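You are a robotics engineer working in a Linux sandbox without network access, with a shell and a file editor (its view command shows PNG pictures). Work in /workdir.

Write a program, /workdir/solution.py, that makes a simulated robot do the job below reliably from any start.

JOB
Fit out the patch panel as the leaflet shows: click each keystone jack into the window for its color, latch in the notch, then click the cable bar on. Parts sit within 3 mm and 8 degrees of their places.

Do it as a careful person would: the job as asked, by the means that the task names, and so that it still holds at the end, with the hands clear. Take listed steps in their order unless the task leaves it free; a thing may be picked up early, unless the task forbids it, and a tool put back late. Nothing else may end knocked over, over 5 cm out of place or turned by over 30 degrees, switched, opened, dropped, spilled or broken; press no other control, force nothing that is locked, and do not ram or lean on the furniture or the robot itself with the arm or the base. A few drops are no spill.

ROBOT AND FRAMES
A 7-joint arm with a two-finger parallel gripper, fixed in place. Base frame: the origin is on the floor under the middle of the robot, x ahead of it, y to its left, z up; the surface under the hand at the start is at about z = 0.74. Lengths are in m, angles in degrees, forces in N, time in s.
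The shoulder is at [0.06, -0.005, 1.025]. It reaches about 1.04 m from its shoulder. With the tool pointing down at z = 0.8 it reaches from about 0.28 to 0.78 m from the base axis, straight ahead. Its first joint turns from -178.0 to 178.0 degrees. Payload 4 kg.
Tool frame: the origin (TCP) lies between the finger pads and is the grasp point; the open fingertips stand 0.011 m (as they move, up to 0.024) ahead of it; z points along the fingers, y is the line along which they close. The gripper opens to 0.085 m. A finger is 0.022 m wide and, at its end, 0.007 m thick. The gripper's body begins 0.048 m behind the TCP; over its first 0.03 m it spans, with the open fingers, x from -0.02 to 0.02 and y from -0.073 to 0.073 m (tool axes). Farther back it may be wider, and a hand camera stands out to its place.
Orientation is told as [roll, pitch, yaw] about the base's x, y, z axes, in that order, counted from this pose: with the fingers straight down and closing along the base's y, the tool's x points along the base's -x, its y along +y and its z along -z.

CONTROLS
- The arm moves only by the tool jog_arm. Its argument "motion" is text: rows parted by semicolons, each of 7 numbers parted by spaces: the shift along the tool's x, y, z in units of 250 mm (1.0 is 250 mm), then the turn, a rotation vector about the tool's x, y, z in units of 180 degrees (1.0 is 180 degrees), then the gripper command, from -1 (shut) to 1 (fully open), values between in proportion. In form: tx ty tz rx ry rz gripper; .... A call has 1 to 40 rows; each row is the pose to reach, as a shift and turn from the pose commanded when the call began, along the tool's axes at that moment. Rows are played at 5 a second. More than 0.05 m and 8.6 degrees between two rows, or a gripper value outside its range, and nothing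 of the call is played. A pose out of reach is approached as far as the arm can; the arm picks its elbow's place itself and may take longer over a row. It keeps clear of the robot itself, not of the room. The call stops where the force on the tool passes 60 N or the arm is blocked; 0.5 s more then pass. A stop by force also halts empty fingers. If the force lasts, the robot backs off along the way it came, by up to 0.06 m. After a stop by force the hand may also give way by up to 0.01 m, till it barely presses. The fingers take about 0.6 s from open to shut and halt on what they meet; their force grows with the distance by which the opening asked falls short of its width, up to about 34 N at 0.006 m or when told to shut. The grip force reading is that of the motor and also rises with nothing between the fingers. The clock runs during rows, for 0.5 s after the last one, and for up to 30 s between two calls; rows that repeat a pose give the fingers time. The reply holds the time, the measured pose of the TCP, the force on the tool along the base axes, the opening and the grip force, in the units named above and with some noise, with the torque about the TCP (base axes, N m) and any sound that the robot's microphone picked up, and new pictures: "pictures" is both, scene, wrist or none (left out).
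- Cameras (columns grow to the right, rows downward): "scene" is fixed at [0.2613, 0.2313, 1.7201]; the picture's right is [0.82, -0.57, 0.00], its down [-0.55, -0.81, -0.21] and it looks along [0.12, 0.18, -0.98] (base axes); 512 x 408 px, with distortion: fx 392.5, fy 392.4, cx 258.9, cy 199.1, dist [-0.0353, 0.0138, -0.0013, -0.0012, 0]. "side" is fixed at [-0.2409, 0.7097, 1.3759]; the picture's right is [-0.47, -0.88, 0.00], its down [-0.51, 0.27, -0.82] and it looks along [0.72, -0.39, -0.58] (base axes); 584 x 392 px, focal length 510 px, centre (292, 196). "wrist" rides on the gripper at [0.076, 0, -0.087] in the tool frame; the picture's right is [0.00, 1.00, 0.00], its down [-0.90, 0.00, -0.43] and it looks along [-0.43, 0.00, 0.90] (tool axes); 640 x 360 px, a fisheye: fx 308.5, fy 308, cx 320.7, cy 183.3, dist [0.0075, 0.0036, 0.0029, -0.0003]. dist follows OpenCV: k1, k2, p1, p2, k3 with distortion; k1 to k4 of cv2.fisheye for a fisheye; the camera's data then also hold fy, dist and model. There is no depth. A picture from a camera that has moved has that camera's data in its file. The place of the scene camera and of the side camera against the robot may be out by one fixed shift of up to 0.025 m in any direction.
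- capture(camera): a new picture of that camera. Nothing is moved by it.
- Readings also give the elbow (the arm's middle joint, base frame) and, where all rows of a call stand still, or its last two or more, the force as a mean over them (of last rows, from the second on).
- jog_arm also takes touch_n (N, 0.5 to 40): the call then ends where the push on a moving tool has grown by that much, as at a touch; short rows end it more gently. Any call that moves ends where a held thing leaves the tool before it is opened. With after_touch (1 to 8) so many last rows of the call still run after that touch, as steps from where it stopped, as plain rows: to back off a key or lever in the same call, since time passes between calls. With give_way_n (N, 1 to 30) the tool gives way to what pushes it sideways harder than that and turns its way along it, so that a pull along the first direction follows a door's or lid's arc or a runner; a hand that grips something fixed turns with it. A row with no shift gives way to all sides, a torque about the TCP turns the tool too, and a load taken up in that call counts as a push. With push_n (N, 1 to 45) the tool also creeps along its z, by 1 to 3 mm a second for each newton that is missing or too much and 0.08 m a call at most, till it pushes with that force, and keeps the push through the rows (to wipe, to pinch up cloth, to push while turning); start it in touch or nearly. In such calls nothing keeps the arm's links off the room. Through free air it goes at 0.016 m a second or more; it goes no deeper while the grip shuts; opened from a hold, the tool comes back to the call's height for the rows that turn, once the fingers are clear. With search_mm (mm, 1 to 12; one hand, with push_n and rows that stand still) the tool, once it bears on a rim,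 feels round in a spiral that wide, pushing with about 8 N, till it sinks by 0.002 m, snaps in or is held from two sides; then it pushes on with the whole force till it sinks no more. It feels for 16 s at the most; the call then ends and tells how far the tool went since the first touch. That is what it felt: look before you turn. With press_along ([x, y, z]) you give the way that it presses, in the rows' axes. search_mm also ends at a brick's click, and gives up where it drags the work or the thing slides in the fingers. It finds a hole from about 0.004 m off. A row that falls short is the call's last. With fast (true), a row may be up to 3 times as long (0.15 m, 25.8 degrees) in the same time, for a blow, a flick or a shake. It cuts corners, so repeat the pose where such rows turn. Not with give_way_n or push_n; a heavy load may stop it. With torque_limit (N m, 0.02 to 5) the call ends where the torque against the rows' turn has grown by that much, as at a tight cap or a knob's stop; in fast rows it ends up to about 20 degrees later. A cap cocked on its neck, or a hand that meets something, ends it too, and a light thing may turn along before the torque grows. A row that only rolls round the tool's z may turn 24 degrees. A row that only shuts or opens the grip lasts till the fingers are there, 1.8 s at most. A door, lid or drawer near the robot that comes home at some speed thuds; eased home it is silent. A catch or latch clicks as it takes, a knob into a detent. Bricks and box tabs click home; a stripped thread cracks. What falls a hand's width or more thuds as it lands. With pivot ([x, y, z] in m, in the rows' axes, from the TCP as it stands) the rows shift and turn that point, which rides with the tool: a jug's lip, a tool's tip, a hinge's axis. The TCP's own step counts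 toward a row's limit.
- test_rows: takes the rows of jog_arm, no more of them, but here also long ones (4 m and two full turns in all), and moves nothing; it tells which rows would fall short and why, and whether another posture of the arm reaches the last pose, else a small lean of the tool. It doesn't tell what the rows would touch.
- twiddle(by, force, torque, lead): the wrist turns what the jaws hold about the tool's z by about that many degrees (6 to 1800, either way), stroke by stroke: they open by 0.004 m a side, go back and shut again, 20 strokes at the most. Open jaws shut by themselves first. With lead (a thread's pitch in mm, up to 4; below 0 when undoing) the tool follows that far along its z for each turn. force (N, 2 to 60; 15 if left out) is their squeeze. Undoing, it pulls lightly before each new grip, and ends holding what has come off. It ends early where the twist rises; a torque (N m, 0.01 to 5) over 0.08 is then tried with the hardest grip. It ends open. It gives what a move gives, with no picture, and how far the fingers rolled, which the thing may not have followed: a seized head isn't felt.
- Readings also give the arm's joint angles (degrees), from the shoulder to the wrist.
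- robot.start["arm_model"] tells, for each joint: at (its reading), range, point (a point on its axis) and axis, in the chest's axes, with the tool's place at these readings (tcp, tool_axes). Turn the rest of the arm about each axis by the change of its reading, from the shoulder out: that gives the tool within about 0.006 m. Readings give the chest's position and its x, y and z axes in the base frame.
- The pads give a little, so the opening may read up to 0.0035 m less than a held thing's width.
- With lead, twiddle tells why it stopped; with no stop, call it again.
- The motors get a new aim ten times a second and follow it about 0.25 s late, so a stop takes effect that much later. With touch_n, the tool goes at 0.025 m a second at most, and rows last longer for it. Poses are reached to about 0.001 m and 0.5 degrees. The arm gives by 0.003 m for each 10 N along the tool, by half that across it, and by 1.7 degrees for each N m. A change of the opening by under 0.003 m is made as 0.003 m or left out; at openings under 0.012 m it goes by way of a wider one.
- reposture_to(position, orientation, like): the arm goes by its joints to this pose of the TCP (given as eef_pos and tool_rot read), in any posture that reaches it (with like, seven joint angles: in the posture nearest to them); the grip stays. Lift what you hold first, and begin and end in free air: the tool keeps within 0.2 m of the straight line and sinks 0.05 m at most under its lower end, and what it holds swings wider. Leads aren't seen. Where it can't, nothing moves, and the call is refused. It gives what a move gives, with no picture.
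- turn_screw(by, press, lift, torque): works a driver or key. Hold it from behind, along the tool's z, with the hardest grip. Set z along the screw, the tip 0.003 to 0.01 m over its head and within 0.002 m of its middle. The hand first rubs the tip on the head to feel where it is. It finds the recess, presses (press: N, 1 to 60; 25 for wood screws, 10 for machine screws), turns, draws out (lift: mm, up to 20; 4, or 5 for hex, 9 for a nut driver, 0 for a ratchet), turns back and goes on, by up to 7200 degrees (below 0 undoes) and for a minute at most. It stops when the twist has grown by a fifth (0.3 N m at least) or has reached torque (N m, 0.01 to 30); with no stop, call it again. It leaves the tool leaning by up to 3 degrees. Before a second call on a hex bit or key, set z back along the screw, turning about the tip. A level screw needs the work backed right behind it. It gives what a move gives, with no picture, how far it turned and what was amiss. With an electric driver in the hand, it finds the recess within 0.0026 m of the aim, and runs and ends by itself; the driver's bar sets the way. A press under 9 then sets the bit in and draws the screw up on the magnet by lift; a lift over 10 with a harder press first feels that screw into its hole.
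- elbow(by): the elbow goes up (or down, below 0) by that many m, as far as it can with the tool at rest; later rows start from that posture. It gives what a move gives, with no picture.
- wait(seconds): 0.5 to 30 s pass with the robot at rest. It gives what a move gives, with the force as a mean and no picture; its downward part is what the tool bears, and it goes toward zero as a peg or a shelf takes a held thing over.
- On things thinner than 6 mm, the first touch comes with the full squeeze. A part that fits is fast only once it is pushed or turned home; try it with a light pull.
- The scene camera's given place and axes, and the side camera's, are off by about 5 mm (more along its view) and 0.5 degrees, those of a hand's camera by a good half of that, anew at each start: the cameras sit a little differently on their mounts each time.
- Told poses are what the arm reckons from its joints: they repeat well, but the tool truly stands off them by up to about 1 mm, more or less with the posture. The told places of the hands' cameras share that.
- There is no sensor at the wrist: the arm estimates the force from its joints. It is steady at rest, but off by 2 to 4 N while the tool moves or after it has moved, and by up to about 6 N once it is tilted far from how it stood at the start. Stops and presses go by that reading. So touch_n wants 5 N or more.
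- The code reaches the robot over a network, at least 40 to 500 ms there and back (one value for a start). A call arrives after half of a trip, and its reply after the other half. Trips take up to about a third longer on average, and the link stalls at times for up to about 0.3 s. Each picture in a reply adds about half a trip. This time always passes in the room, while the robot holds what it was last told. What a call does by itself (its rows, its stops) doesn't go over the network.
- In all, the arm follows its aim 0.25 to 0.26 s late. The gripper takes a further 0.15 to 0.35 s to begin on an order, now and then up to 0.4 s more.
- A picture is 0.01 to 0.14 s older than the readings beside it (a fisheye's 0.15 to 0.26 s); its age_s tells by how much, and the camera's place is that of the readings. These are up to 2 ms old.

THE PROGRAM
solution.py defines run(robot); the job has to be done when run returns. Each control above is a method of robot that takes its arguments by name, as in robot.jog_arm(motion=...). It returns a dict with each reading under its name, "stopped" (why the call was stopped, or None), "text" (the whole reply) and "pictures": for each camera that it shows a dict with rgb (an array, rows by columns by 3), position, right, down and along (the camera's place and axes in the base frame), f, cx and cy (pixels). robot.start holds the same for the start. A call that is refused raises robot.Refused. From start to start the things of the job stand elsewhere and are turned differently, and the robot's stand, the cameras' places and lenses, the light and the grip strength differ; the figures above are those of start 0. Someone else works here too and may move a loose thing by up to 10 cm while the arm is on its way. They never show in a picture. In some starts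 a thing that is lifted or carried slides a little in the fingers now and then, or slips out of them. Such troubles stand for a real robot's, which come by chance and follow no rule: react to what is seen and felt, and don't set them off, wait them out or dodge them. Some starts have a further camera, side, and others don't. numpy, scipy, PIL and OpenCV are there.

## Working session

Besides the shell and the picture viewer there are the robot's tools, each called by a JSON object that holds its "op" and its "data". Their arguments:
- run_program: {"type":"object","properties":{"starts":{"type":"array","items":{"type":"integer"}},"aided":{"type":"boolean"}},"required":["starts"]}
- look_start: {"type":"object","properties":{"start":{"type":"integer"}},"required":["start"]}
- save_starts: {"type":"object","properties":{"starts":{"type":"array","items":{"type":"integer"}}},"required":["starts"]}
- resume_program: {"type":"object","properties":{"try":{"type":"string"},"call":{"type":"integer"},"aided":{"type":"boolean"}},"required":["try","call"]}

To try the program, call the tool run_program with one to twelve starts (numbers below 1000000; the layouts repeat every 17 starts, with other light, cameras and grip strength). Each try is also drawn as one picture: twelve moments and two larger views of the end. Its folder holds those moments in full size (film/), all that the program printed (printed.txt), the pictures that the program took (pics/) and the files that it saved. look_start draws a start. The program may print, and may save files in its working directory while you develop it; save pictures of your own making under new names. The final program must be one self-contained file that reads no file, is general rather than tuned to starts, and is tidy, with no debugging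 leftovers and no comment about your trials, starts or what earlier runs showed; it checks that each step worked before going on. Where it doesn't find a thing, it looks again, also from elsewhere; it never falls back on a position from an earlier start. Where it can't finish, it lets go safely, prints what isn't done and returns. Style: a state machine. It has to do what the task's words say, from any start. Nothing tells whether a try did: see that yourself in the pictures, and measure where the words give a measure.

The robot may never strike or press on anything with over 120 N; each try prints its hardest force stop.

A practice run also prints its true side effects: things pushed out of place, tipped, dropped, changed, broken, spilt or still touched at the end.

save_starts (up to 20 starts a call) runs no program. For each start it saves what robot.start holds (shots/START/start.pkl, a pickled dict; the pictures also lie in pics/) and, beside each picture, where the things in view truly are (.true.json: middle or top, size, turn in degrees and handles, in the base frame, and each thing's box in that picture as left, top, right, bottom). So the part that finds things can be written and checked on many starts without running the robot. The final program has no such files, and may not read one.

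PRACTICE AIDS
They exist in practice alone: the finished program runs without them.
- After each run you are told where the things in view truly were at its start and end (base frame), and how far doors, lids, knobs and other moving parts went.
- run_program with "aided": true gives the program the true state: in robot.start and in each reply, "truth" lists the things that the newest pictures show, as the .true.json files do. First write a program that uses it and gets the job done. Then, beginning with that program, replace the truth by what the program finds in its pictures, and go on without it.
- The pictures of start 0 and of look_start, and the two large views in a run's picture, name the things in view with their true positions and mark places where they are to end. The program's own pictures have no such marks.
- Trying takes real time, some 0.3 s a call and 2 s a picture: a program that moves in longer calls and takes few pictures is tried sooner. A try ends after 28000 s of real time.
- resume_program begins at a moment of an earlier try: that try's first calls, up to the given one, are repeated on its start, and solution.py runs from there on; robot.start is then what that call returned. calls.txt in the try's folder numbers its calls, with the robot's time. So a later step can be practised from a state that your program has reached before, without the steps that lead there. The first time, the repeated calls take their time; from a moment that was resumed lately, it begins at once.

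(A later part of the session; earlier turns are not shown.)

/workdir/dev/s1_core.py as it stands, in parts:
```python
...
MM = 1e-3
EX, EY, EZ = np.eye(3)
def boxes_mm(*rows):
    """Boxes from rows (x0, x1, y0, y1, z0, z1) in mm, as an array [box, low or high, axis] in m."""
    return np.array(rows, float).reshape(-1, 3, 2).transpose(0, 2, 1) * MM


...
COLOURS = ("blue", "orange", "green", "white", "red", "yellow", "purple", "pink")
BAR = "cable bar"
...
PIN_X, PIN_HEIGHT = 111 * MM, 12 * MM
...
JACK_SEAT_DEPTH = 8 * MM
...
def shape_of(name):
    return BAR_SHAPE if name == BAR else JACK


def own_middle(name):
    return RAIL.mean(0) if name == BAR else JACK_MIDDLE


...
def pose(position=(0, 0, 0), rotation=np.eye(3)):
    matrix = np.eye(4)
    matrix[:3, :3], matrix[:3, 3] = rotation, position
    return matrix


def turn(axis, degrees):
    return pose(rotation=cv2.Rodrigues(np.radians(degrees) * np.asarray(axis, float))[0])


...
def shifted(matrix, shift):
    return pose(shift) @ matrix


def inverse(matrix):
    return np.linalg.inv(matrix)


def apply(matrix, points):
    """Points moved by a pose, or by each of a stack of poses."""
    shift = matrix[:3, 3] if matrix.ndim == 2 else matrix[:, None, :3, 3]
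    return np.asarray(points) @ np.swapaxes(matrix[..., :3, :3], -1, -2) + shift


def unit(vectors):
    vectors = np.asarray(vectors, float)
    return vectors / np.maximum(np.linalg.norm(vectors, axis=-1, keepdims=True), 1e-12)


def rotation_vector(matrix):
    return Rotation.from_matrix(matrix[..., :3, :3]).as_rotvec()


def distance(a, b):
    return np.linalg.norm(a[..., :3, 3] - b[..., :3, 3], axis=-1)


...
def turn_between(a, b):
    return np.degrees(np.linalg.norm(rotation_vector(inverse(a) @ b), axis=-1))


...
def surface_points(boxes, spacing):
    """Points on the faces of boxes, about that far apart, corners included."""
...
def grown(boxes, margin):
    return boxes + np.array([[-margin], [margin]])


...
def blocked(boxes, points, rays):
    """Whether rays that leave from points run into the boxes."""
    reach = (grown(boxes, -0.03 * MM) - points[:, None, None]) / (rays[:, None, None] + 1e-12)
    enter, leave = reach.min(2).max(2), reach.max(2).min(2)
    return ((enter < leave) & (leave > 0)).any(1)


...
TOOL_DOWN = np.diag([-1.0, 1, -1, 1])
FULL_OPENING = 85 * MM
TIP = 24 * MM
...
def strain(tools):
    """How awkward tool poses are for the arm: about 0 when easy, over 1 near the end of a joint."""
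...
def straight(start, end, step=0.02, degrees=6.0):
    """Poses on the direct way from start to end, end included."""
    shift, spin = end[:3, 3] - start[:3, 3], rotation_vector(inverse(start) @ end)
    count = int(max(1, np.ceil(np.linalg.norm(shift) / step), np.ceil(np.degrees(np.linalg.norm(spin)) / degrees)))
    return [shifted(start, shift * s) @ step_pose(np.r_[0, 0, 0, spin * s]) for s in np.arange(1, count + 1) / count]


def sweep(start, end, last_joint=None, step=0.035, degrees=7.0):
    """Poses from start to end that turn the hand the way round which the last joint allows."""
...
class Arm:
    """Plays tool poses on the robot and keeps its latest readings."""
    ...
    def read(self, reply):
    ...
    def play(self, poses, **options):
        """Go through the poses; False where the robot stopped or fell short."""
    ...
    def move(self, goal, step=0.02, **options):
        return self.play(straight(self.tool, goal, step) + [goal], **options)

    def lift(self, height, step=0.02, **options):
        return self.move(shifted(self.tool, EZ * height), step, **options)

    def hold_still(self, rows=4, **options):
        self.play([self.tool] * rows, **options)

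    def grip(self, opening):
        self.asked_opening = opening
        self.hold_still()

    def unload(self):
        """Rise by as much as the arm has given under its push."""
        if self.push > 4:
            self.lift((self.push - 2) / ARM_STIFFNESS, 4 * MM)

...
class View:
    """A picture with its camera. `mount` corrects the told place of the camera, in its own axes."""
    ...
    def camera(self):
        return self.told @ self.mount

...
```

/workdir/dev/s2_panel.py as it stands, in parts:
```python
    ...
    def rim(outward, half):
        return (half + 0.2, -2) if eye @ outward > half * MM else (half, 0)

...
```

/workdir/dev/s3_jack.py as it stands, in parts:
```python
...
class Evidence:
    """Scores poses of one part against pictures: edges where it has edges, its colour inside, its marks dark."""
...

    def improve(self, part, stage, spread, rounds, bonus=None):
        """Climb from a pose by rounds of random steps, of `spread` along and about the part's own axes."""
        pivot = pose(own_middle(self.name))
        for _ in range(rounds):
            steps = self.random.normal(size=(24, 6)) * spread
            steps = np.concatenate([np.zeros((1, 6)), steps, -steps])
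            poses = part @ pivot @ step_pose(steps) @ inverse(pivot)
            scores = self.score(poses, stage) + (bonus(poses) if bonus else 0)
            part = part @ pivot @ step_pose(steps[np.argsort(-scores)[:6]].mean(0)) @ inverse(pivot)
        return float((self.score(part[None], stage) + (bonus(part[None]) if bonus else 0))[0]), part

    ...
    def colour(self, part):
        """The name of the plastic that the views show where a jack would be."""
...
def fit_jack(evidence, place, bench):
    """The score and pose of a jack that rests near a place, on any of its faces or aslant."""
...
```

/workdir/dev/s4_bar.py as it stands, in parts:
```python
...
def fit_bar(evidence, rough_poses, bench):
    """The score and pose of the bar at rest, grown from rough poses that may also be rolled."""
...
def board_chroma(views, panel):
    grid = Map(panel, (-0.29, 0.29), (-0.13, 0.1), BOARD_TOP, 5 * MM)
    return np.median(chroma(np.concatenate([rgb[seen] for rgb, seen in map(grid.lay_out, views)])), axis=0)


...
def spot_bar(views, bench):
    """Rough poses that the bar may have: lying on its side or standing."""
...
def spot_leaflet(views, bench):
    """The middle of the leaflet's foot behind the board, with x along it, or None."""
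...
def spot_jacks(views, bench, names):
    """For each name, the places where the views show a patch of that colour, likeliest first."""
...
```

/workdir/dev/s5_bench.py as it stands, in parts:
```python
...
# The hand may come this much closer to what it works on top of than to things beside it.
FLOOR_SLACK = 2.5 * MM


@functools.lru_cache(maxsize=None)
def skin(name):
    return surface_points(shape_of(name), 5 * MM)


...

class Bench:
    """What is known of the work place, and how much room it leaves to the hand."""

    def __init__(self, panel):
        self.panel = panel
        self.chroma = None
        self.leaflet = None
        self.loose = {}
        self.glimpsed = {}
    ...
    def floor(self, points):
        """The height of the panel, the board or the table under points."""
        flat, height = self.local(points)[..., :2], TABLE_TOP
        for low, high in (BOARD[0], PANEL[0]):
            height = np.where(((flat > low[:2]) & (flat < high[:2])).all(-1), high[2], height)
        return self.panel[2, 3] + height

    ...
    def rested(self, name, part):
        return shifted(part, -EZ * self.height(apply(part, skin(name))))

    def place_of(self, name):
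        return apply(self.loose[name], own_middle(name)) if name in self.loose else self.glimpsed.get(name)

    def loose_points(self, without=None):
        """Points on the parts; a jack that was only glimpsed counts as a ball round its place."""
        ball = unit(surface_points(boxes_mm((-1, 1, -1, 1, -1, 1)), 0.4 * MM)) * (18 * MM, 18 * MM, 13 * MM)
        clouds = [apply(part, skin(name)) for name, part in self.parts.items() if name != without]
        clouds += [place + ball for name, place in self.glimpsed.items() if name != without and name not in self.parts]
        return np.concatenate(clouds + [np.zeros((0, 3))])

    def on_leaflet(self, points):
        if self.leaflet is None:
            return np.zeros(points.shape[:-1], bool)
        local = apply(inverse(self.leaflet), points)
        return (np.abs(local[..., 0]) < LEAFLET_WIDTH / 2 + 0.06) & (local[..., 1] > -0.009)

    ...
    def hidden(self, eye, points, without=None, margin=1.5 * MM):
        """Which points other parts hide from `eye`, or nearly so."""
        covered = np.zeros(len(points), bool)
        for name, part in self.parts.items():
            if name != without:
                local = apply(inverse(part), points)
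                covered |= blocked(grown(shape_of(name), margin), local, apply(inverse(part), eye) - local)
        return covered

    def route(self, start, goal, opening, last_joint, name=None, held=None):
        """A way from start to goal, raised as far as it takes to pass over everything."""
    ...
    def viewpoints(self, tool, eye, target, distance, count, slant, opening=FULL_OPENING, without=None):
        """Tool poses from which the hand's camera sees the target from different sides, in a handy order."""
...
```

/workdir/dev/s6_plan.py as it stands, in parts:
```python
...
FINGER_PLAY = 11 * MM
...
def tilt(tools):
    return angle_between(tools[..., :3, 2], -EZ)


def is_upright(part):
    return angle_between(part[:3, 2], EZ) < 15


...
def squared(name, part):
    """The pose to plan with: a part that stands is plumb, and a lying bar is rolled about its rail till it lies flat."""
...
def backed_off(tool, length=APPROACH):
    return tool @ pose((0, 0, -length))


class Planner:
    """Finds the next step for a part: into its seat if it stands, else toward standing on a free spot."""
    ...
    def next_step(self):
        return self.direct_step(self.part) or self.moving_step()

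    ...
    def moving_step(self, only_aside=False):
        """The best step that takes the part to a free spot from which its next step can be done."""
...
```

```bash
cd /workdir; cat > dev/s7_job.py <<'EOF'


# ---------------------------------------------------------------------------------------------
# The job
# ---------------------------------------------------------------------------------------------

ORDER = COLOURS + (BAR,)
TOUCH_FORCE = 6
PRESS_FORCES = (15, 25, 35, 45)
HOVER = 9 * MM
MOST_VISITS = 45


class Setback(Exception):
    """A move ended short, or a part is not as the step needs it."""


class Job:
    """A state machine: each state is a method that returns the next one, or None at the end."""

    def __init__(self, robot):
        self.robot, self.arm = robot, Arm(robot)
        self.eye = inverse(self.arm.tool) @ View(robot.start["pictures"]["wrist"]).told
        self.mount = np.eye(4)
        self.bench = None
        self.wanted = None    # the part whose turn it is
        self.name = None      # the part being handled: the wanted one, or one that is in its way
        self.step = None
        self.held = None      # its pose in the tool frame while it is in the fingers
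        self.leads = {}       # for each jack, the places where it may be
        self.skipped = []
        self.visits = collections.Counter()

    def run(self):
        state = self.find_panel
        while state:
            try:
                state = state()
            except (Setback, self.robot.Refused) as trouble:
                print(f"{self.name or 'panel'}: {trouble}")
                state = self.recover if self.count("setback") < MOST_VISITS else self.finish

    # ----- helpers

    def count(self, event, name=None):
        self.visits[event, name] += 1
        return self.visits[event, name]

    def require(self, condition, complaint=None):
        if not condition:
            raise Setback(complaint or self.arm.stopped or "the arm fell short")

    def snap(self):
        picture = self.robot.capture(camera="wrist")["pictures"]["wrist"]
        return View(picture, self.mount, self.arm.tool, self.arm.opening)

    def go(self, goal):
        name = None if self.held is None else self.name
        way = self.bench.route(self.arm.tool, goal, self.arm.opening, self.arm.last_joint, name, self.held)
        return self.arm.play(way + [goal])

    def look(self, target, reach, count, slant, name=None):
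        """Pictures of a point from several sides."""
        views = []
        for tool in self.bench.viewpoints(self.arm.tool, self.eye, target, reach, count, slant, self.arm.opening, name):
            self.go(tool)
            views.append(self.snap())
        return views

    def look_at_panel(self, xs, reach, count, slant):
        return [view for x in xs for view in self.look(apply(self.bench.panel, (x, 0, 0)), reach, count, slant)]

    def refit_panel(self, views, free_mount=False):
        """Fit the panel anew and keep the result if the views bear it out."""
        bench, held = self.bench, None if self.held is None else self.arm.tool @ self.held

        def hidden(view, points):
            eye = view.camera[:3, 3]
            covered = bench.hidden(eye, points)
            return covered if held is None else covered | hides(self.name, held, eye, points, 2 * MM)

        reaches = (8, 6, 4, 2.5, 2) if free_mount else (6, 4, 2.5, 2)
        panel, mount, agreement = fit_panel(views, bench.panel, free_mount, hidden, reaches)
        if agreement > 0.55:
            bench.panel, self.mount = panel, mount
        return agreement > 0.55

    def follow(self, view, name, part, normal):
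        """The pose of a part that should be close to the given one, or None if the view doesn't show it there."""
        evidence = Evidence(name, [view], self.bench, apply(part, own_middle(name)))
        found = evidence.follow(part, normal)[1]
        return found if evidence.confirms(found) else None

    def has_part(self):
        return self.held is not None and self.arm.opening > 5 * MM

    def release(self, width):
        self.arm.unload()
        self.arm.grip(width + FINGER_PLAY)
        self.held = None
        self.arm.move(backed_off(self.arm.tool), step=0.012)

    def lose_track(self, name, place=None):
        """Stop trusting a part's pose; a jack will be looked for at its last place first."""
        place = self.bench.place_of(name) if place is None else place
        self.bench.loose.pop(name, None)
        if name != BAR and place is not None:
            self.bench.glimpsed[name] = place
            self.leads[name] = [place]

    def press(self):
        """Push along the tool, harder by stages, till there is a click."""
        clicks = self.arm.clicks
        for force in PRESS_FORCES:
            self.arm.hold_still(5, push_n=force)
            if self.arm.clicks > clicks:
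                break

    # ----- states: getting the lie of the land

    def find_panel(self):
        attempt = self.count("find")
        if attempt > 8:
            return self.finish
        if attempt == 1:
            views = [View(picture) for camera, picture in self.robot.start["pictures"].items() if camera != "wrist"]
        else:
            self.arm.grip(FULL_OPENING)
            self.arm.lift(max(1.05 - self.arm.tool[2, 3], 0))
            lookout = turn(EZ, (0, 45, -45, 90, -90, 20, 135)[attempt - 2]) @ pose((0.42, 0, 1.05)) @ TOOL_DOWN
            self.arm.play(sweep(self.arm.tool, lookout, self.arm.last_joint))
            views = [self.snap(), View(self.robot.capture(camera="scene")["pictures"]["scene"])]
        rough = next((board for board in map(find_board, views) if board is not None), None)
        if rough is None:
            return self.find_panel
        self.bench = self.bench or Bench(rough)
        self.bench.panel = rough
        views = self.look_at_panel([0], 0.33, 1, 5)
        panel = find_panel(views[0], rough) if views else None
        if panel is None:
            return self.find_panel
        self.bench.panel = fit_panel(views, panel)[0]
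        views += self.look_at_panel((-0.22, 0.22), 0.33, 1, 5) + self.look_at_panel((0.06, -0.06), 0.21, 3, 30)
        if not self.refit_panel(views, free_mount=True):
            return self.find_panel
        self.bench.chroma = board_chroma(views, self.bench.panel)
        self.bench.leaflet = None
        self.bench.leaflet = spot_leaflet(views, self.bench)
        self.take_stock(views)
        return self.choose_part

    def take_stock(self, views):
        """Note where the views show the parts that are still loose."""
        bench = self.bench
        if BAR not in bench.seated:
            bench.loose.pop(BAR, None)
            evidence = Evidence(BAR, views, bench, bench.panel[:3, 3])
            score, bar = fit_bar(evidence, spot_bar(views, bench), bench)
            if score > -0.05:
                bench.loose[BAR] = bar
        self.leads = spot_jacks(views, bench, [name for name in COLOURS if name not in bench.seated])
        for name, places in self.leads.items():
            known = bench.place_of(name)
            if places and (known is None or np.linalg.norm(known - places[0]) > 0.02):
                bench.loose.pop(name, None)
                bench.glimpsed[name] = places[0]

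    def survey(self):
        """Look over the whole table again, each time from other places."""
        attempt = self.count("survey", self.wanted)
        if attempt > 6:
            return self.skip_part
        self.arm.grip(FULL_OPENING)
        reach, slant, y = ((0.33, 5, 0), (0.26, 22, 0.08), (0.26, 22, -0.08))[(attempt - 1) % 3]
        views = [view for x in (-0.25, 0, 0.25)
                 for view in self.look(apply(self.bench.panel, (x, y, 0)), reach, 2, slant)]
        self.take_stock(views)
        return self.locate

    def choose_part(self):
        left = [name for name in ORDER if name not in self.bench.seated + self.skipped]
        if left == [BAR] and self.skipped or not left:
            return self.finish
        if left == [BAR] and self.count("inspect") == 1:
            return self.inspect
        self.wanted = self.name = left[0]
        return self.locate

    def locate(self):
        """Find the pose of the part from close by."""
        bench, name = self.bench, self.name
        if self.count("visit", self.wanted) > MOST_VISITS:
            return self.skip_part
        if name == BAR:
            return self.locate_bar
        if name in bench.loose:
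            self.lose_track(name)
        if not self.leads.get(name):
            return self.survey
        place = bench.glimpsed[name] = self.leads[name].pop(0)
        self.arm.grip(FULL_OPENING)
        views = self.look(place, 0.165, 3, 35, name)
        if not views:
            return self.locate
        spots = spot_jacks(views, bench, [other for other in COLOURS if other not in bench.seated])
        if not self.recognise(views, name, next((at for at in spots[name] if np.linalg.norm(at - place) < 0.035), place)):
            moved = spot_jacks(views[-1:], bench, [name])[name][:1]
            self.leads[name] += [at for at in moved if np.linalg.norm(at - place) > 0.015 and name != "white"]
            return self.locate
        for other, places in spots.items():
            for at in places[:2] if other != name else []:
                known = other in bench.loose and np.linalg.norm(bench.place_of(other) - at) < 0.012
                if np.linalg.norm(at - bench.place_of(name)) < 0.075 and (known or self.recognise(views, other, at)):
                    break
        return self.plan

    def recognise(self, views, name, place):
        evidence = Evidence(name, views, self.bench, place)
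        jack = fit_jack(evidence, place, self.bench)[1]
        found = evidence.confirms(jack) and evidence.colour(jack) == name
        if found:
            self.bench.loose[name] = jack
        return found

    def locate_bar(self):
        bench = self.bench
        if BAR not in bench.loose:
            return self.survey
        self.arm.grip(FULL_OPENING)
        rough = bench.loose[BAR]
        views = [view for x in (-0.08, 0.08) for view in self.look(apply(rough, (x, 0, 0.022)), 0.2, 2, 25, BAR)]
        evidence = Evidence(BAR, views, bench, bench.place_of(BAR))
        bar = fit_bar(evidence, [rough], bench)[1] if views else rough
        if not evidence.confirms(bar):
            return self.survey
        bench.loose[BAR] = bar
        return self.plan

    # ----- states: handling a part

    def plan(self):
        bench = self.bench
        if self.count("visit", self.wanted) > MOST_VISITS:
            return self.skip_part
        planner = Planner(bench, self.arm, self.name)
        self.step = planner.next_step() if self.name == self.wanted else planner.moving_step(only_aside=True)
        if self.step:
            return self.approach
        if self.name != self.wanted and self.wanted not in bench.loose:
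            return self.choose_part
        # No room: make some by moving one of the parts nearest to this one or to its seat.
        ends = np.concatenate([apply(part, skin(self.wanted)) for part in (bench.loose[self.wanted], bench.seat(self.wanted))])
        gaps = {name: cKDTree(ends).query(bench.points_of(name))[0].min() + 0.02 * self.visits["aside", name]
                for name in ORDER if name not in bench.seated + [self.wanted] and bench.place_of(name) is not None}
        if not gaps or min(gaps.values()) > 0.09:
            self.name = self.wanted
            return self.survey
        self.name = min(gaps, key=gaps.get)
        self.count("aside", self.name)
        return self.locate

    def approach(self):
        """Bring the open fingers up to the part, and see that it is still where it was."""
        step, name = self.step, self.name
        known = self.bench.loose[name]
        self.arm.grip(step.grip.width + FINGER_PLAY)
        self.require(self.go(backed_off(step.start @ step.grip.hold)))
        found = self.follow(self.snap(), name, known, EZ)
        if found is None or turn_between(known, found) > 12:
            return self.locate
        self.bench.loose[name] = found
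        if name != BAR or is_upright(known):
            self.step = step._replace(start=squared(name, found))
        return self.pick

    def pick(self):
        step, arm = self.step, self.arm
        tool = step.start @ step.grip.hold
        self.require(arm.move(backed_off(tool, 16 * MM), step=0.012))
        arrived = arm.move(tool, step=5 * MM, touch_n=TOUCH_FORCE + 2)
        self.require(arrived or distance(arm.tool, tool) < 2 * MM, "the fingers met something on the way in")
        arm.grip(0)
        if not -3.5 * MM < arm.opening - step.grip.width < 1.8 * MM:
            width = arm.opening
            self.release(max(step.grip.width, width))
            raise Setback(f"the fingers closed to {width / MM:.1f} mm")
        shift = (inverse(arm.tool) @ step.start)[:3, 3] - inverse(step.grip.hold)[:3, 3]
        self.held = shifted(inverse(step.grip.hold), shift * (1, 0, 1))
        del self.bench.loose[self.name]
        self.bench.glimpsed.pop(self.name, None)
        return self.roll if step.action == "roll" else self.carry

    def carry(self):
        step = self.step
        height = HOVER + (entry_height(self.name) if step.action == "seat" else 3 * MM)
        self.require(self.arm.lift(0.015, step=0.008))
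        self.require(self.go(shifted(step.goal @ inverse(self.held), EZ * height)))
        self.require(self.has_part(), "it slipped out of the fingers")
        return self.line_up if step.action == "seat" else self.set_down

    def roll(self):
        """Tip the bar up onto its feet by one leg."""
        way = [shifted(tool, EZ * min(0.3 * i, 2) * MM) for i, tool in enumerate(self.step.way)]
        self.require(self.arm.play(way + way[-1:]))
        return self.set_down

    def set_down(self):
        arm, name = self.arm, self.name
        gap = self.bench.height(apply(arm.tool @ self.held, skin(name)))
        arm.lift(-gap - 2.5 * MM, step=4 * MM, touch_n=5)
        self.require(self.has_part(), "it slipped out of the fingers")
        self.bench.loose[name] = self.bench.rested(name, arm.tool @ self.held)
        self.release(self.step.grip.width)
        if name != self.wanted:
            self.lose_track(name) if name != BAR else None
            return self.choose_part
        return self.plan if name != BAR and is_upright(self.bench.loose[name]) else self.locate

    def line_up(self):
        """Measure the panel and the part in the fingers, and bring the one over the other."""
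        arm, name = self.arm, self.name
        view = self.snap()
        self.require(self.refit_panel([view]), "the panel is not where it was")
        expected = arm.tool @ self.held
        found = self.follow(view, name, expected, arm.tool[:3, 1])
        self.require(found is not None and turn_between(found, expected) < 12, "it has shifted in the fingers")
        if turn_between(found, expected) > 3.5:
            self.held = inverse(arm.tool) @ found
        else:
            self.held = inverse(arm.tool) @ shifted(expected, apply(found, own_middle(name)) - apply(expected, own_middle(name)))
        seat = self.bench.seat(name)
        seat = seat @ turn(EZ, 180) if turn_between(seat, self.step.goal) > 90 else seat
        self.step = self.step._replace(goal=seat)
        return self.enter

    def enter(self):
        """Lower the part into its window or over its pins, feeling round for them if it lands on the rim."""
        arm, entry, clicks = self.arm, entry_height(self.name), self.arm.clicks
        home = self.step.goal @ inverse(self.held)
        way = straight(shifted(home, EZ * (entry + 5 * MM)), shifted(home, -EZ * MM), step=4 * MM)
        arm.play([shifted(home, EZ * (entry + 6 * MM))] * 2 + way, touch_n=TOUCH_FORCE)
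        landing = arm.tool[2, 3]
        if landing - home[2, 3] > entry / 2:
            arm.hold_still(5, push_n=8, search_mm=4)
        self.require(self.has_part(), "it slipped out of the fingers")
        if arm.tool[2, 3] - home[2, 3] > entry / 2 and landing - arm.tool[2, 3] < entry / 2:
            self.require(self.count("miss", self.name) % 3, "it doesn't go in")
            arm.move(shifted(home, EZ * (entry + HOVER)), step=0.008)
            return self.line_up
        if arm.clicks == clicks:
            self.press()
        self.clicked = arm.clicks > clicks
        self.release(self.step.grip.width)
        return self.check_seat

    def check_seat(self):
        bench, name = self.bench, self.name
        seat = self.step.goal
        found = self.follow(self.snap(), name, seat, EZ)
        if found is None or distance(found, seat) > 2.5 * MM:
            bench.loose[name] = seat
            raise Setback("it isn't in its seat")
        bench.seated.append(name)
        return self.choose_part if self.clicked and name != BAR else self.press_home

    def press_home(self):
        """Press on top of the part with the shut fingertips: on a jack's teeth, or over each leg of the bar."""
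        arm, name = self.arm, self.name
        top, level = shape_of(name)[:, 1, 2].max(), self.step.goal @ self.step.grip.hold
        arm.grip(0)
        for x in (-PIN_X + 8 * MM, PIN_X - 8 * MM) if name == BAR else (0,):
            tool = pose(apply(self.step.goal, (x, 0, top + TIP)), level[:3, :3])
            self.require(self.go(shifted(tool, EZ * 0.015)))
            arm.move(shifted(tool, -EZ * 2 * MM), step=4 * MM, touch_n=TOUCH_FORCE)
            self.press()
            arm.unload()
            arm.lift(0.025, step=0.01)
        return self.choose_part

    def inspect(self):
        """Before the bar goes over them, see that every jack still sits in its window."""
        self.arm.grip(FULL_OPENING)
        views = self.look_at_panel((-0.06, 0.06), 0.19, 2, 25)
        self.refit_panel(views)
        for name in list(self.bench.seated):
            seat = self.bench.seat(name)
            evidence = Evidence(name, views, self.bench, seat[:3, 3])
            print(name, np.round(evidence.agreement(evidence.follow(seat, EZ)[1]), 2))
        return self.choose_part

    # ----- states: when something goes wrong, and the end

    def recover(self):
        """Put down what is in the fingers, get clear, and look for the part afresh."""
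        arm = self.arm
        if self.has_part():
            self.step = self.step._replace(action="move", goal=self.step.start)
            if self.count("put back", self.name) % 3:
                return self.carry
            return self.set_down
        if self.held is not None:
            below = (arm.tool @ self.held)[:3, 3]
            self.held = None
            self.lose_track(self.name, np.r_[below[:2], self.bench.floor(below) + 0.008])
        arm.lift(0.05, step=0.012)
        return self.locate if self.name else self.find_panel

    def skip_part(self):
        self.skipped.append(self.wanted)
        return self.choose_part

    def finish(self):
        arm = self.arm
        try:
            if self.has_part():
                arm.lift(-self.bench.height(apply(arm.tool @ self.held, skin(self.name))), step=4 * MM, touch_n=5)
                self.release(self.step.grip.width)
            arm.lift(max(0.92 - arm.tool[2, 3], 0))
            arm.grip(FULL_OPENING)
        except self.robot.Refused as refusal:
            print(f"could not move clear: {refusal}")
        missing = [name for name in ORDER if not self.bench or name not in self.bench.seated]
        print("Not done: " + ", ".join(missing) if missing else "All eight jacks and the cable bar are clicked in.")


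def run(robot):
    Job(robot).run()
EOF
python - <<'EOF'
s=open('/workdir/dev/s5_bench.py').read()
a=s.index('    def loose_points'); b=s.index('    def on_leaflet')
s=s[:a]+'''    def points_of(self, name):
        """Points on a part; a jack that was only glimpsed counts as a ball round its place."""
        parts = self.parts
        if name in parts:
            return apply(parts[name], skin(name))
        return self.glimpsed[name] + BALL if name in self.glimpsed else np.zeros((0, 3))

    def loose_points(self, without=None):
        return np.concatenate([self.points_of(name) for name in COLOURS + (BAR,) if name != without])

'''+s[b:]
s=s.replace('''FLOOR_SLACK = 2.5 * MM
''','''FLOOR_SLACK = 2.5 * MM
BALL = unit(surface_points(boxes_mm((-1, 1, -1, 1, -1, 1)), 0.4 * MM)) * (18 * MM, 18 * MM, 13 * MM)
''')
s=s.replace('''                local = apply(inverse(part), points)
                covered |= blocked(grown(shape_of(name), margin), local, apply(inverse(part), eye) - local)
''','''                covered |= hides(name, part, eye, points, margin)
''')
s=s.replace('''class Bench:''','''def hides(name, part, eye, points, margin):
    """Which points a part at that pose hides from `eye`, or nearly so."""
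    local = apply(inverse(part), points)
    return blocked(grown(shape_of(name), margin), local, apply(inverse(part), eye) - local)


class Bench:''')
open('/workdir/dev/s5_bench.py','w').write(s)
s=open('/workdir/dev/s1_core.py').read()
s=s.replace('''def own_middle(name):''','''def entry_height(name):
    """How far above its seat a part meets the window's rim or the pins' tops."""
    return PIN_HEIGHT if name == BAR else JACK_SEAT_DEPTH


def own_middle(name):''')
open('/workdir/dev/s1_core.py','w').write(s)
s=open('/workdir/dev/s3_jack.py').read()
s=s.replace('''    def improve(self''','''    def confirms(self, part):
        votes = self.agreement(part)
        return bool(votes) and min(votes) > (0.05 if self.name == BAR else 0.18)

    def improve(self''')
open('/workdir/dev/s3_jack.py','w').write(s)
EOF
cat > dev/dbg.py <<'EOF'


# ======== development only ========
import pickle as _pickle, time as _time
np.set_printoptions(precision=2, suppress=True, linewidth=200)
class Recorder:
    def __init__(s, robot):
        s._r=robot; s.start=robot.start; s.Refused=robot.Refused; s.n=0; s.last=robot.start; s.tag=''; s.job=None
    def __getattr__(s,k):
        f=getattr(s._r,k)
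        def g(**kw):
            r=f(**kw); s.n+=1
            if k=='capture':
                d=dict(r); d['arm']={a:b for a,b in s.last.items() if a!='pictures'}; d['tag']=s.tag
                j=s.job; d['state']=dict(bench=j.bench and dict(j.bench.__dict__,loose=dict(j.bench.loose),seated=list(j.bench.seated)),mount=j.mount,held=j.held,name=j.name,step=j.step and tuple(j.step._replace(grip=tuple(j.step.grip))))
                _pickle.dump(d,open('c%04d.pkl'%s.n,'wb'))
            elif k=='test_rows':
                if 'short by' in r['text']: log('   [%d] test:'%s.n,r['text'][:150].replace('\n',' '))
            else:
                s.last=r; o={a:b for a,b in kw.items() if a!='motion'}
                h=[l for l in r['text'].split('\n') if l.startswith('heard') or 'went since' in l or 'of reach' in l]
                if r['stopped'] or h or o:
                    j=s.job; p=np.array(r['eef_pos']); p=j.bench.local(p)*1e3 if j.bench else p
                    log('   [%d]'%s.n,o,p,'F',r.get('mean force',r['ft_force']),'w',r['gripper_width'],(r['stopped'] or '')[:60],h)
            return r
        return g
_log=open('log.txt','w')
def log(*a): print(*a,file=_log,flush=True)
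def _rel(a,b,m=np.zeros(3)): return '%s mm %s deg'%(apply(inverse(a)@b,m)*1e3-m*1e3,np.degrees(rotation_vector(inverse(a)@b)))
def _wrap(cls,name,after):
    f=getattr(cls,name)
    def g(self,*a,**k):
        r=f(self,*a,**k); after(self,r,*a,**k); return r
    g.__name__=name; setattr(cls,name,g)
_wrap(Evidence,'confirms',lambda s,r,p: log('      confirms',s.name,np.array(s.agreement(p))))
_wrap(Evidence,'follow',lambda s,r,p,n: log('      follow',s.name,_rel(p,r[1],own_middle(s.name))))
_fp=fit_panel
def fit_panel(views,panel,*a,**k):
    r=_fp(views,panel,*a,**k); log('      panel',_rel(panel,r[0]),'agree %.2f'%r[2]); return r
def run(robot):
    rec=Recorder(robot); job=Job(rec); rec.job=job; t0=_time.process_time()
    for nm in 'find_panel survey choose_part locate locate_bar plan approach pick carry roll set_down line_up enter check_seat press_home inspect recover skip_part finish'.split():
        def mk(nm):
            f=getattr(job,nm)
            def g():
                rec.tag=nm; log('%s %s  call %d clock %.0f cpu %.0f'%(nm,job.name,rec.n,rec.last['clock'],_time.process_time()-t0))
                try: r=f()
                except Setback as e: log('  SETBACK',e); raise
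                if nm=='plan' and job.step:
                    s=job.step; a,b=s.start@s.grip.hold,s.goal@s.grip.hold
                    log('      step',s.action,s.grip.use,'w %.0f tilt %.0f/%.0f strain %.1f/%.1f'%(s.grip.width*1e3,tilt(a),tilt(b),strain(a),strain(b)),job.bench.local(s.start[:3,3])*1e3,'->',job.bench.local(s.goal[:3,3])*1e3)
                if nm=='pick': log('      width %.1f'%(job.arm.opening*1e3),_rel(inverse(job.step.grip.hold),job.held))
                return r
            return g
        setattr(job,nm,mk(nm))
    job.run()
    print('calls',rec.n,'clock',rec.last['clock'],'cpu %.0f'%(_time.process_time()-t0))
EOF
cat > dev/b.sh <<'EOF'
#!/bin/bash
/workdir/dev/mk.sh s1_core.py s2_panel.py s3_jack.py s4_bar.py s5_bench.py s6_plan.py s7_job.py "$@"
EOF
chmod +x dev/b.sh; dev/b.sh dbg.py; python /tmp/tp.py | grep -c NONE
```

```text
1
```

{"op": "run_program", "data": {"starts": [0]}}

```text
start 0: the program crashed; ended at 1672 s after 731 calls; force stops 0; side effects: none; picture: runs/017_start0/film.png
truly, at the start (base frame, m): blue keystone middle [0.339, 0.318, 0.756], turned 96.0 degrees; orange keystone middle [0.201, 0.457, 0.756], turned 12.0 degrees; green keystone middle [0.643, 0.299, 0.756], turned 167.0 degrees; white keystone middle [0.249, 0.427, 0.756], turned 34.0 degrees; red keystone middle [0.308, 0.713, 0.751], turned 16.0 degrees; yellow keystone middle [0.606, 0.347, 0.756], turned 144.0 degrees; purple keystone middle [0.445, 0.58, 0.751], turned 65.0 degrees; pink keystone middle [0.558, 0.27, 0.756], turned 65.0 degrees; cable bar middle [0.566, 0.483, 0.752], turned -9.0 degrees; panel kit board middle [0.385, 0.428, 0.748], turned -45.0 degrees; patch panel middle [0.396, 0.438, 0.759],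 turned -45.0 degrees
truly, at the end (base frame, m): blue keystone middle [0.337, 0.499, 0.766], turned -45.0 degrees; orange keystone middle [0.354, 0.482, 0.766], turned -45.0 degrees; green keystone middle [0.371, 0.465, 0.766], turned -45.0 degrees; white keystone middle [0.388, 0.449, 0.766], turned -45.0 degrees; red keystone middle [0.405, 0.432, 0.766], turned -45.0 degrees; yellow keystone middle [0.422, 0.415, 0.766], turned -45.0 degrees; purple keystone middle [0.439, 0.398, 0.766], turned -45.0 degrees; pink keystone middle [0.456, 0.381, 0.766], turned -45.0 degrees; cable bar middle [0.566, 0.484, 0.752], turned -9.0 degrees; patch panel middle [0.396, 0.439, 0.759], turned -45.0 degrees; panel kit board middle [0.386, 0.428, 0.748], turned -45.0 degrees; panel leaflet middle [0.69, 0.65, 0.873], turned -47.0 degrees
red: the arm fell short
Traceback (most recent call last):
  File "solution.py", line 1752, in run
    job.run()
    ~~~~~~~^^
  File "solution.py", line 1307, in run
    state = state()
  File "solution.py", line 1743, in g
    try: r=f()
           ~^^
  File "solution.py", line 1653, in inspect
    self.refit_panel(views)
    ~~~~~~~~~~~~~~~~^^^^^^^
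  File "solution.py", line 1352, in refit_panel
    panel, mount, agreement = fit_panel(views, bench.panel, free_mount, hidden, reaches)
                              ~~~~~~~~~^^^^^^^^^^^^^^^^^^^^^^^^^^^^^^^^^^^^^^^^^^^^^^^^^
  File "solution.py", line 1735, in fit_panel
    r=_fp(views,panel,*a,**k); log('      panel',_rel(panel,r[0]),'agree %.2f'%r[2]); return r
  File "solution.py", line 565, in fit_panel
    mount = views[0].mount
            ~~~~~^^^
IndexError: list index out of range
```

```bash
cd /workdir; ls runs | tail -2; sed -n 1,75p runs/017_start0/log.txt | cut -c1-210
```

```text
016_start16
017_start0
find_panel None  call 0 clock 0 cpu 0
      panel [-0.18 -0.27 -2.54] mm [0.   0.   0.16] deg agree 1.00
      panel [ 1.76 -0.82  2.29] mm [ 0.    0.   -0.15] deg agree 0.95
choose_part None  call 18 clock 36 cpu 6
locate blue  call 18 clock 36 cpu 6
      confirms blue [0.6  0.5  0.55]
plan blue  call 25 clock 57 cpu 8
      step move move w 28 tilt 1/0 strain 0.0/0.0 [  35.54 -114.96   -2.28] -> [ 15.41 -84.48  -2.8 ]
approach blue  call 26 clock 57 cpu 9
      follow blue [-0.01 -0.14  0.06] mm [-0.32  0.   -0.01] deg
      confirms blue [0.6]
pick blue  call 29 clock 64 cpu 9
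   [31] {'touch_n': 8} [  46.44 -123.8    19.45] F [-0.5, -1.0, 0.5] w 0.0395  []
      width 29.0 [-0.33  0.44  0.  ] mm [0. 0. 0.] deg
carry blue  call 32 clock 70 cpu 9
set_down blue  call 34 clock 73 cpu 9
   [35] {'touch_n': 5} [ 29.33 -87.17  19.35] F [-0.3, -3.3, 0.7] w 0.0287 stopped in row 5: the force on the tool changed by as much a []
locate blue  call 37 clock 79 cpu 9
      confirms blue [0.48 0.5  0.57]
plan blue  call 44 clock 94 cpu 10
      step move stand w 17 tilt 45/45 strain 0.0/0.2 [ 16.71 -85.91  -1.86] -> [-209.6     8.49  -11.  ]
approach blue  call 45 clock 94 cpu 11
      follow blue [-0.03  0.1  -0.71] mm [-0.51 -0.01  0.01] deg
      confirms blue [0.6]
pick blue  call 48 clock 107 cpu 11
   [50] {'touch_n': 8} [ 52.45 -94.74  16.45] F [0.2, -2.1, 2.8] w 0.0283  []
      width 17.5 [-0.75  0.   -0.24] mm [0. 0. 0.] deg
carry blue  call 51 clock 113 cpu 11
set_down blue  call 54 clock 124 cpu 11
   [55] {'touch_n': 5} [-191.41   12.29   28.35] F [-0.1, -1.9, 3.4] w 0.0175 stopped in row 5: the force on the tool changed by as much a []
plan blue  call 57 clock 130 cpu 11
      step seat seat w 17 tilt 0/0 strain 0.0/0.0 [-209.6     8.09  -10.96] -> [-84.   0.  -8.]
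approach blue  call 58 clock 130 cpu 11
      follow blue [ 1.33 -0.1  -0.04] mm [-0.    0.   -0.79] deg
      confirms blue [0.47]
pick blue  call 61 clock 134 cpu 11
   [63] {'touch_n': 8} [-209.09    8.19   29.95] F [-1.1, -3.2, 0.6] w 0.0287  []
      width 17.5 [0.58 0.   0.55] mm [0. 0. 0.] deg
carry blue  call 64 clock 140 cpu 11
line_up blue  call 66 clock 145 cpu 11
      panel [-0.38  0.15  0.47] mm [0.   0.   0.14] deg agree 0.78
      follow blue [ 0.14 -0.32  0.08] mm [ 0.   -0.06  0.  ] deg
      confirms blue [0.51]
enter blue  call 67 clock 145 cpu 11
   [68] {'touch_n': 6} [-85.89   0.24  40.68] F [0.3, -2.1, 0.2] w 0.0175 stopped in row 6: the force on the tool changed by as much a []
   [69] {'push_n': 8, 'search_mm': 4} [-84.06  -1.89  34.08] F [0.28, -2.36, 6.21] w 0.0175 stopped in row 5: it sank and bears again, or is held from t ['the tool went since the first touch: [0.0, -0.0024, -0.
   [70] {'push_n': 15} [-84.05  -1.18  33.68] F [-0.99, -4.47, 13.02] w 0.0175  []
   [71] {'push_n': 25} [-84.12  -0.83  32.58] F [-2.16, -7.6, 22.98] w 0.0175  ['heard: snap']
check_seat blue  call 74 clock 161 cpu 12
      follow blue [ 0.18 -0.19  0.04] mm [0.   0.   1.18] deg
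      confirms blue [0.44]
choose_part blue  call 75 clock 161 cpu 12
locate orange  call 75 clock 161 cpu 12
      confirms orange [0.53 0.55 0.56]
plan orange  call 82 clock 178 cpu 14
      step move stand w 17 tilt 44/45 strain 0.0/0.2 [-140.88 -115.35   -2.72] -> [-209.6     8.49  -11.  ]
approach orange  call 83 clock 178 cpu 14
      follow orange [-0.08  0.35 -0.43] mm [-1.66  0.01  0.01] deg
      confirms orange [0.55]
pick orange  call 86 clock 190 cpu 15
   [88] {'touch_n': 8} [-166.66 -142.03   14.88] F [-2.0, -1.7, -1.4] w 0.0283  []
      width 17.5 [ 0.56  0.   -0.47] mm [0. 0. 0.] deg
carry orange  call 89 clock 196 cpu 15
set_down orange  call 91 clock 202 cpu 15
   [92] {'touch_n': 5} [-192.56   12.47   26.48] F [0.0, -1.0, 3.9] w 0.0175 stopped in row 5: the force on the tool changed by as much a []
plan orange  call 94 clock 208 cpu 15
      step seat seat w 17 tilt 0/0 strain 0.0/0.0 [-209.45    8.61  -10.98] -> [-60.   0.  -8.]
approach orange  call 95 clock 208 cpu 15
      follow orange [ 1.51 -0.01 -0.03] mm [-0.    0.   -0.36] deg
      confirms orange [0.39]
pick orange  call 98 clock 213 cpu 15
   [100] {'touch_n': 8} [-207.98    8.55   31.18] F [0.1, -0.1, 1.1] w 0.0287  []
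      width 17.5 [-0.24  0.   -0.39] mm [0. 0. 0.] deg
carry orange  call 101 clock 219 cpu 15
line_up orange  call 103 clock 223 cpu 15
```

```bash
cd /workdir; grep -n "SETBACK\|test:\|of reach" runs/017_start0/log.txt | cut -c1-230 | head -20; grep -c search_mm runs/017_start0/log.txt; tail -3 runs/017_start0/log.txt; grep "^choose" runs/017_start0/log.txt
```

```text
208:   [415] test: would fall short: row 27, 28, 29 (row 27: joint 7 at its end (1 is at the shoulder); short by 0.002 m and 24.0 degrees; another posture of the arm rea
209:   [416] test: would fall short: row 27, 28, 29, 30 (row 27: joint 7 at its end (1 is at the shoulder); short by 0.003 m and 23.0 degrees; another posture of the arm
210:   [417] test: would fall short: row 27, 28, 29 (row 27: joint 7 at its end (1 is at the shoulder); short by 0.002 m and 21.0 degrees; another posture of the arm rea
254:   [463] {} [-254.53  129.25   50.86] F [1.5, -1.7, -0.7] w 0.0171  ['out of reach, approached as far as the arm can: row 2 (row 2: joint 4 at its end (1 is at the shoulder); short by 0.007 m and 0.0 degrees)']
255:  SETBACK the arm fell short
379:   [621] test: would fall short: row 29, 30, 31, 32, 33, 34, 35, 36, 37, 38, 39, 40 (row 29: joint 7 at its end (1 is at the shoulder); short by 0.0 m and 48.0 degre
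5
      confirms pink [0.39]
choose_part pink  call 730 clock 1669 cpu 151
inspect pink  call 730 clock 1669 cpu 151
choose_part None  call 18 clock 36 cpu 6
choose_part blue  call 75 clock 161 cpu 12
choose_part orange  call 113 clock 240 cpu 15
choose_part green  call 170 clock 379 cpu 26
choose_part white  call 447 clock 1030 cpu 102
choose_part red  call 582 clock 1349 cpu 131
choose_part yellow  call 638 clock 1460 cpu 138
choose_part purple  call 694 clock 1599 cpu 146
choose_part pink  call 730 clock 1669 cpu 151
```

```bash
cd /workdir; sed -n 100,275p runs/017_start0/log.txt | grep -v "touch_n\|^carry\|^set_down\|^approach\|width\|^pick" | cut -c1-170 | head -120
```

```text
locate green  call 132 clock 289 cpu 22
      confirms green [0.58 0.42 0.62]
plan green  call 139 clock 302 cpu 24
      step move stand w 17 tilt 45/45 strain 0.0/0.2 [166.64 -61.91  -2.09] -> [-209.6     8.49  -11.  ]
      follow green [-0.11 -0.16 -0.02] mm [-1.29  0.11 -0.01] deg
      confirms green [0.54]
plan green  call 152 clock 335 cpu 25
      step seat seat w 17 tilt 0/0 strain 0.0/0.0 [-209.1     8.83  -10.98] -> [-36.   0.  -8.]
      follow green [ 1.26 -0.3   0.09] mm [-0.    0.01  1.38] deg
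      confirms green [0.45]
line_up green  call 161 clock 350 cpu 25
      panel [ 0.29  0.42 -0.24] mm [ 0.    0.   -0.13] deg agree 0.89
      follow green [ 0.01 -0.27 -0.01] mm [ 0.    0.35 -0.  ] deg
      confirms green [0.49]
enter green  call 162 clock 350 cpu 26
   [164] {'push_n': 8, 'search_mm': 4} [-35.95  -0.83  36.19] F [0.2, -3.06, 6.84] w 0.0175  ['the tool went since the first touch: [-0.0003, -0.0002, 0.0]']
   [165] {'push_n': 15} [-35.81  -0.55  35.99] F [-2.61, -4.3, 13.46] w 0.0175  []
   [166] {'push_n': 25} [-35.95  -0.41  34.79] F [-3.48, -7.29, 22.52] w 0.0175  ['heard: snap']
check_seat green  call 169 clock 379 cpu 26
      follow green [ 0.68 -0.07  0.06] mm [0.   0.   0.61] deg
      confirms green [0.43]
choose_part green  call 170 clock 379 cpu 26
locate white  call 170 clock 379 cpu 26
      confirms white [-0.19 -0.11 -0.23]
locate white  call 177 clock 396 cpu 28
      confirms white [ 0.08 -0.01  0.09]
locate white  call 184 clock 416 cpu 30
      confirms white [0.   0.12 0.07]
locate white  call 191 clock 432 cpu 32
      confirms white [-0.19  0.02 -0.03]
locate white  call 198 clock 450 cpu 34
      confirms white [0.19 0.11 0.1 ]
locate white  call 205 clock 469 cpu 36
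      confirms white [ 0.09 -0.19 -0.06]
locate white  call 212 clock 486 cpu 38
      confirms white [-0.07 -0.2  -0.05]
locate white  call 219 clock 502 cpu 41
      confirms white [ 0.11 -0.07  0.01]
locate white  call 226 clock 517 cpu 43
      confirms white [-0.08 -0.18 -0.09]
locate white  call 233 clock 534 cpu 44
      confirms white [-0.05 -0.17 -0.05]
locate white  call 240 clock 548 cpu 46
      confirms white [-0.07 -0.13 -0.04]
locate white  call 247 clock 563 cpu 49
      confirms white [-0.08  0.02 -0.18]
locate white  call 254 clock 582 cpu 51
      confirms white [-0.02  0.03  0.01]
locate white  call 261 clock 596 cpu 53
      confirms white [-0.16 -0.15  0.02]
locate white  call 268 clock 614 cpu 55
      confirms white [-0.12 -0.02 -0.12]
locate white  call 275 clock 635 cpu 57
      confirms white [-0.08 -0.19 -0.1 ]
locate white  call 282 clock 651 cpu 59
      confirms white [-0.09 -0.19  0.19]
locate white  call 289 clock 670 cpu 62
      confirms white [-0.06 -0.04 -0.13]
locate white  call 296 clock 687 cpu 64
      confirms white [-0.15  0.13 -0.2 ]
locate white  call 303 clock 704 cpu 66
      confirms white [-0.12  0.09 -0.09]
locate white  call 310 clock 720 cpu 68
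      confirms white [ 0.06 -0.08 -0.17]
locate white  call 317 clock 735 cpu 70
      confirms white [ 0.07 -0.08 -0.14]
locate white  call 324 clock 753 cpu 72
      confirms white [-0.03 -0.18 -0.04]
locate white  call 331 clock 772 cpu 74
      confirms white [-0.01 -0.03 -0.1 ]
locate white  call 338 clock 786 cpu 76
      confirms white [-0.17  0.1  -0.14]
locate white  call 345 clock 806 cpu 78
      confirms white [0.06 0.05 0.09]
locate white  call 352 clock 823 cpu 80
      confirms white [-0.21  0.16 -0.16]
locate white  call 359 clock 842 cpu 82
      confirms white [-0.16 -0.15 -0.14]
locate white  call 366 clock 858 cpu 84
      confirms white [-0.1  -0.11 -0.07]
locate white  call 373 clock 872 cpu 86
      confirms white [-0.25 -0.17 -0.11]
locate white  call 380 clock 890 cpu 89
      confirms white [-0.12 -0.1  -0.17]
locate white  call 387 clock 904 cpu 91
      confirms white [-0.11  0.02 -0.11]
locate white  call 394 clock 921 cpu 93
survey white  call 394 clock 921 cpu 93
locate white  call 407 clock 952 cpu 98
      confirms white [0.44 0.42 0.52]
plan white  call 414 clock 974 cpu 100
   [415] test: would fall short: row 27, 28, 29 (row 27: joint 7 at its end (1 is at the shoulder); short by 0.002 m and 24.0 degrees; another posture of the arm rea
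   [416] test: would fall short: row 27, 28, 29, 30 (row 27: joint 7 at its end (1 is at the shoulder); short by 0.003 m and 23.0 degrees; another posture of the arm
   [417] test: would fall short: row 27, 28, 29 (row 27: joint 7 at its end (1 is at the shoulder); short by 0.002 m and 21.0 degrees; another posture of the arm rea
      step move stand w 17 tilt 36/55 strain 0.5/0.3 [-12.64 -85.52  -1.77] -> [-209.6     8.49  -11.  ]
      follow white [0.01 0.07 0.36] mm [-0.15  0.06 -0.02] deg
      confirms white [0.46]
plan white  call 429 clock 1001 cpu 101
      step seat seat w 17 tilt 0/0 strain 0.0/0.0 [-209.46    8.66  -10.95] -> [-12.   0.  -8.]
      follow white [ 1.93 -0.38  0.09] mm [-0.04  0.01 -0.25] deg
      confirms white [0.43]
line_up white  call 438 clock 1016 cpu 102
      panel [0.21 0.14 0.33] mm [0.   0.   0.01] deg agree 0.94
      follow white [-0.53 -0.14  0.32] mm [-0.    3.14  0.  ] deg
      confirms white [0.39]
enter white  call 439 clock 1016 cpu 102
   [441] {'push_n': 15} [-12.11  -0.3   34.96] F [0.07, -5.72, 13.22] w 0.0175  []
   [442] {'push_n': 25} [-12.04  -0.23  34.86] F [-2.35, -8.47, 23.68] w 0.0175  []
   [443] {'push_n': 35} [-11.83  -0.3   33.96] F [-3.87, -12.19, 33.21] w 0.0175  ['heard: snap']
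check_seat white  call 446 clock 1030 cpu 102
      follow white [0.32 0.19 0.02] mm [ 0.    0.   -0.25] deg
      confirms white [0.33]
choose_part white  call 447 clock 1030 cpu 102
locate red  call 447 clock 1030 cpu 102
      confirms red [0.57 0.56 0.63]
plan red  call 454 clock 1044 cpu 104
      step move move w 16 tilt 6/6 strain 1.3/0.0 [-243.7   125.22   -3.94] -> [-45.32 -90.     3.62]
      follow red [-0.3  -0.09  0.16] mm [ 0.02 -0.03  0.31] deg
      confirms red [0.77]
   [463] {} [-254.53  129.25   50.86] F [1.5, -1.7, -0.7] w 0.0171  ['out of reach, approached as far as the arm can: row 2 (row 2: joint 4 at its end (1 is at the should
```

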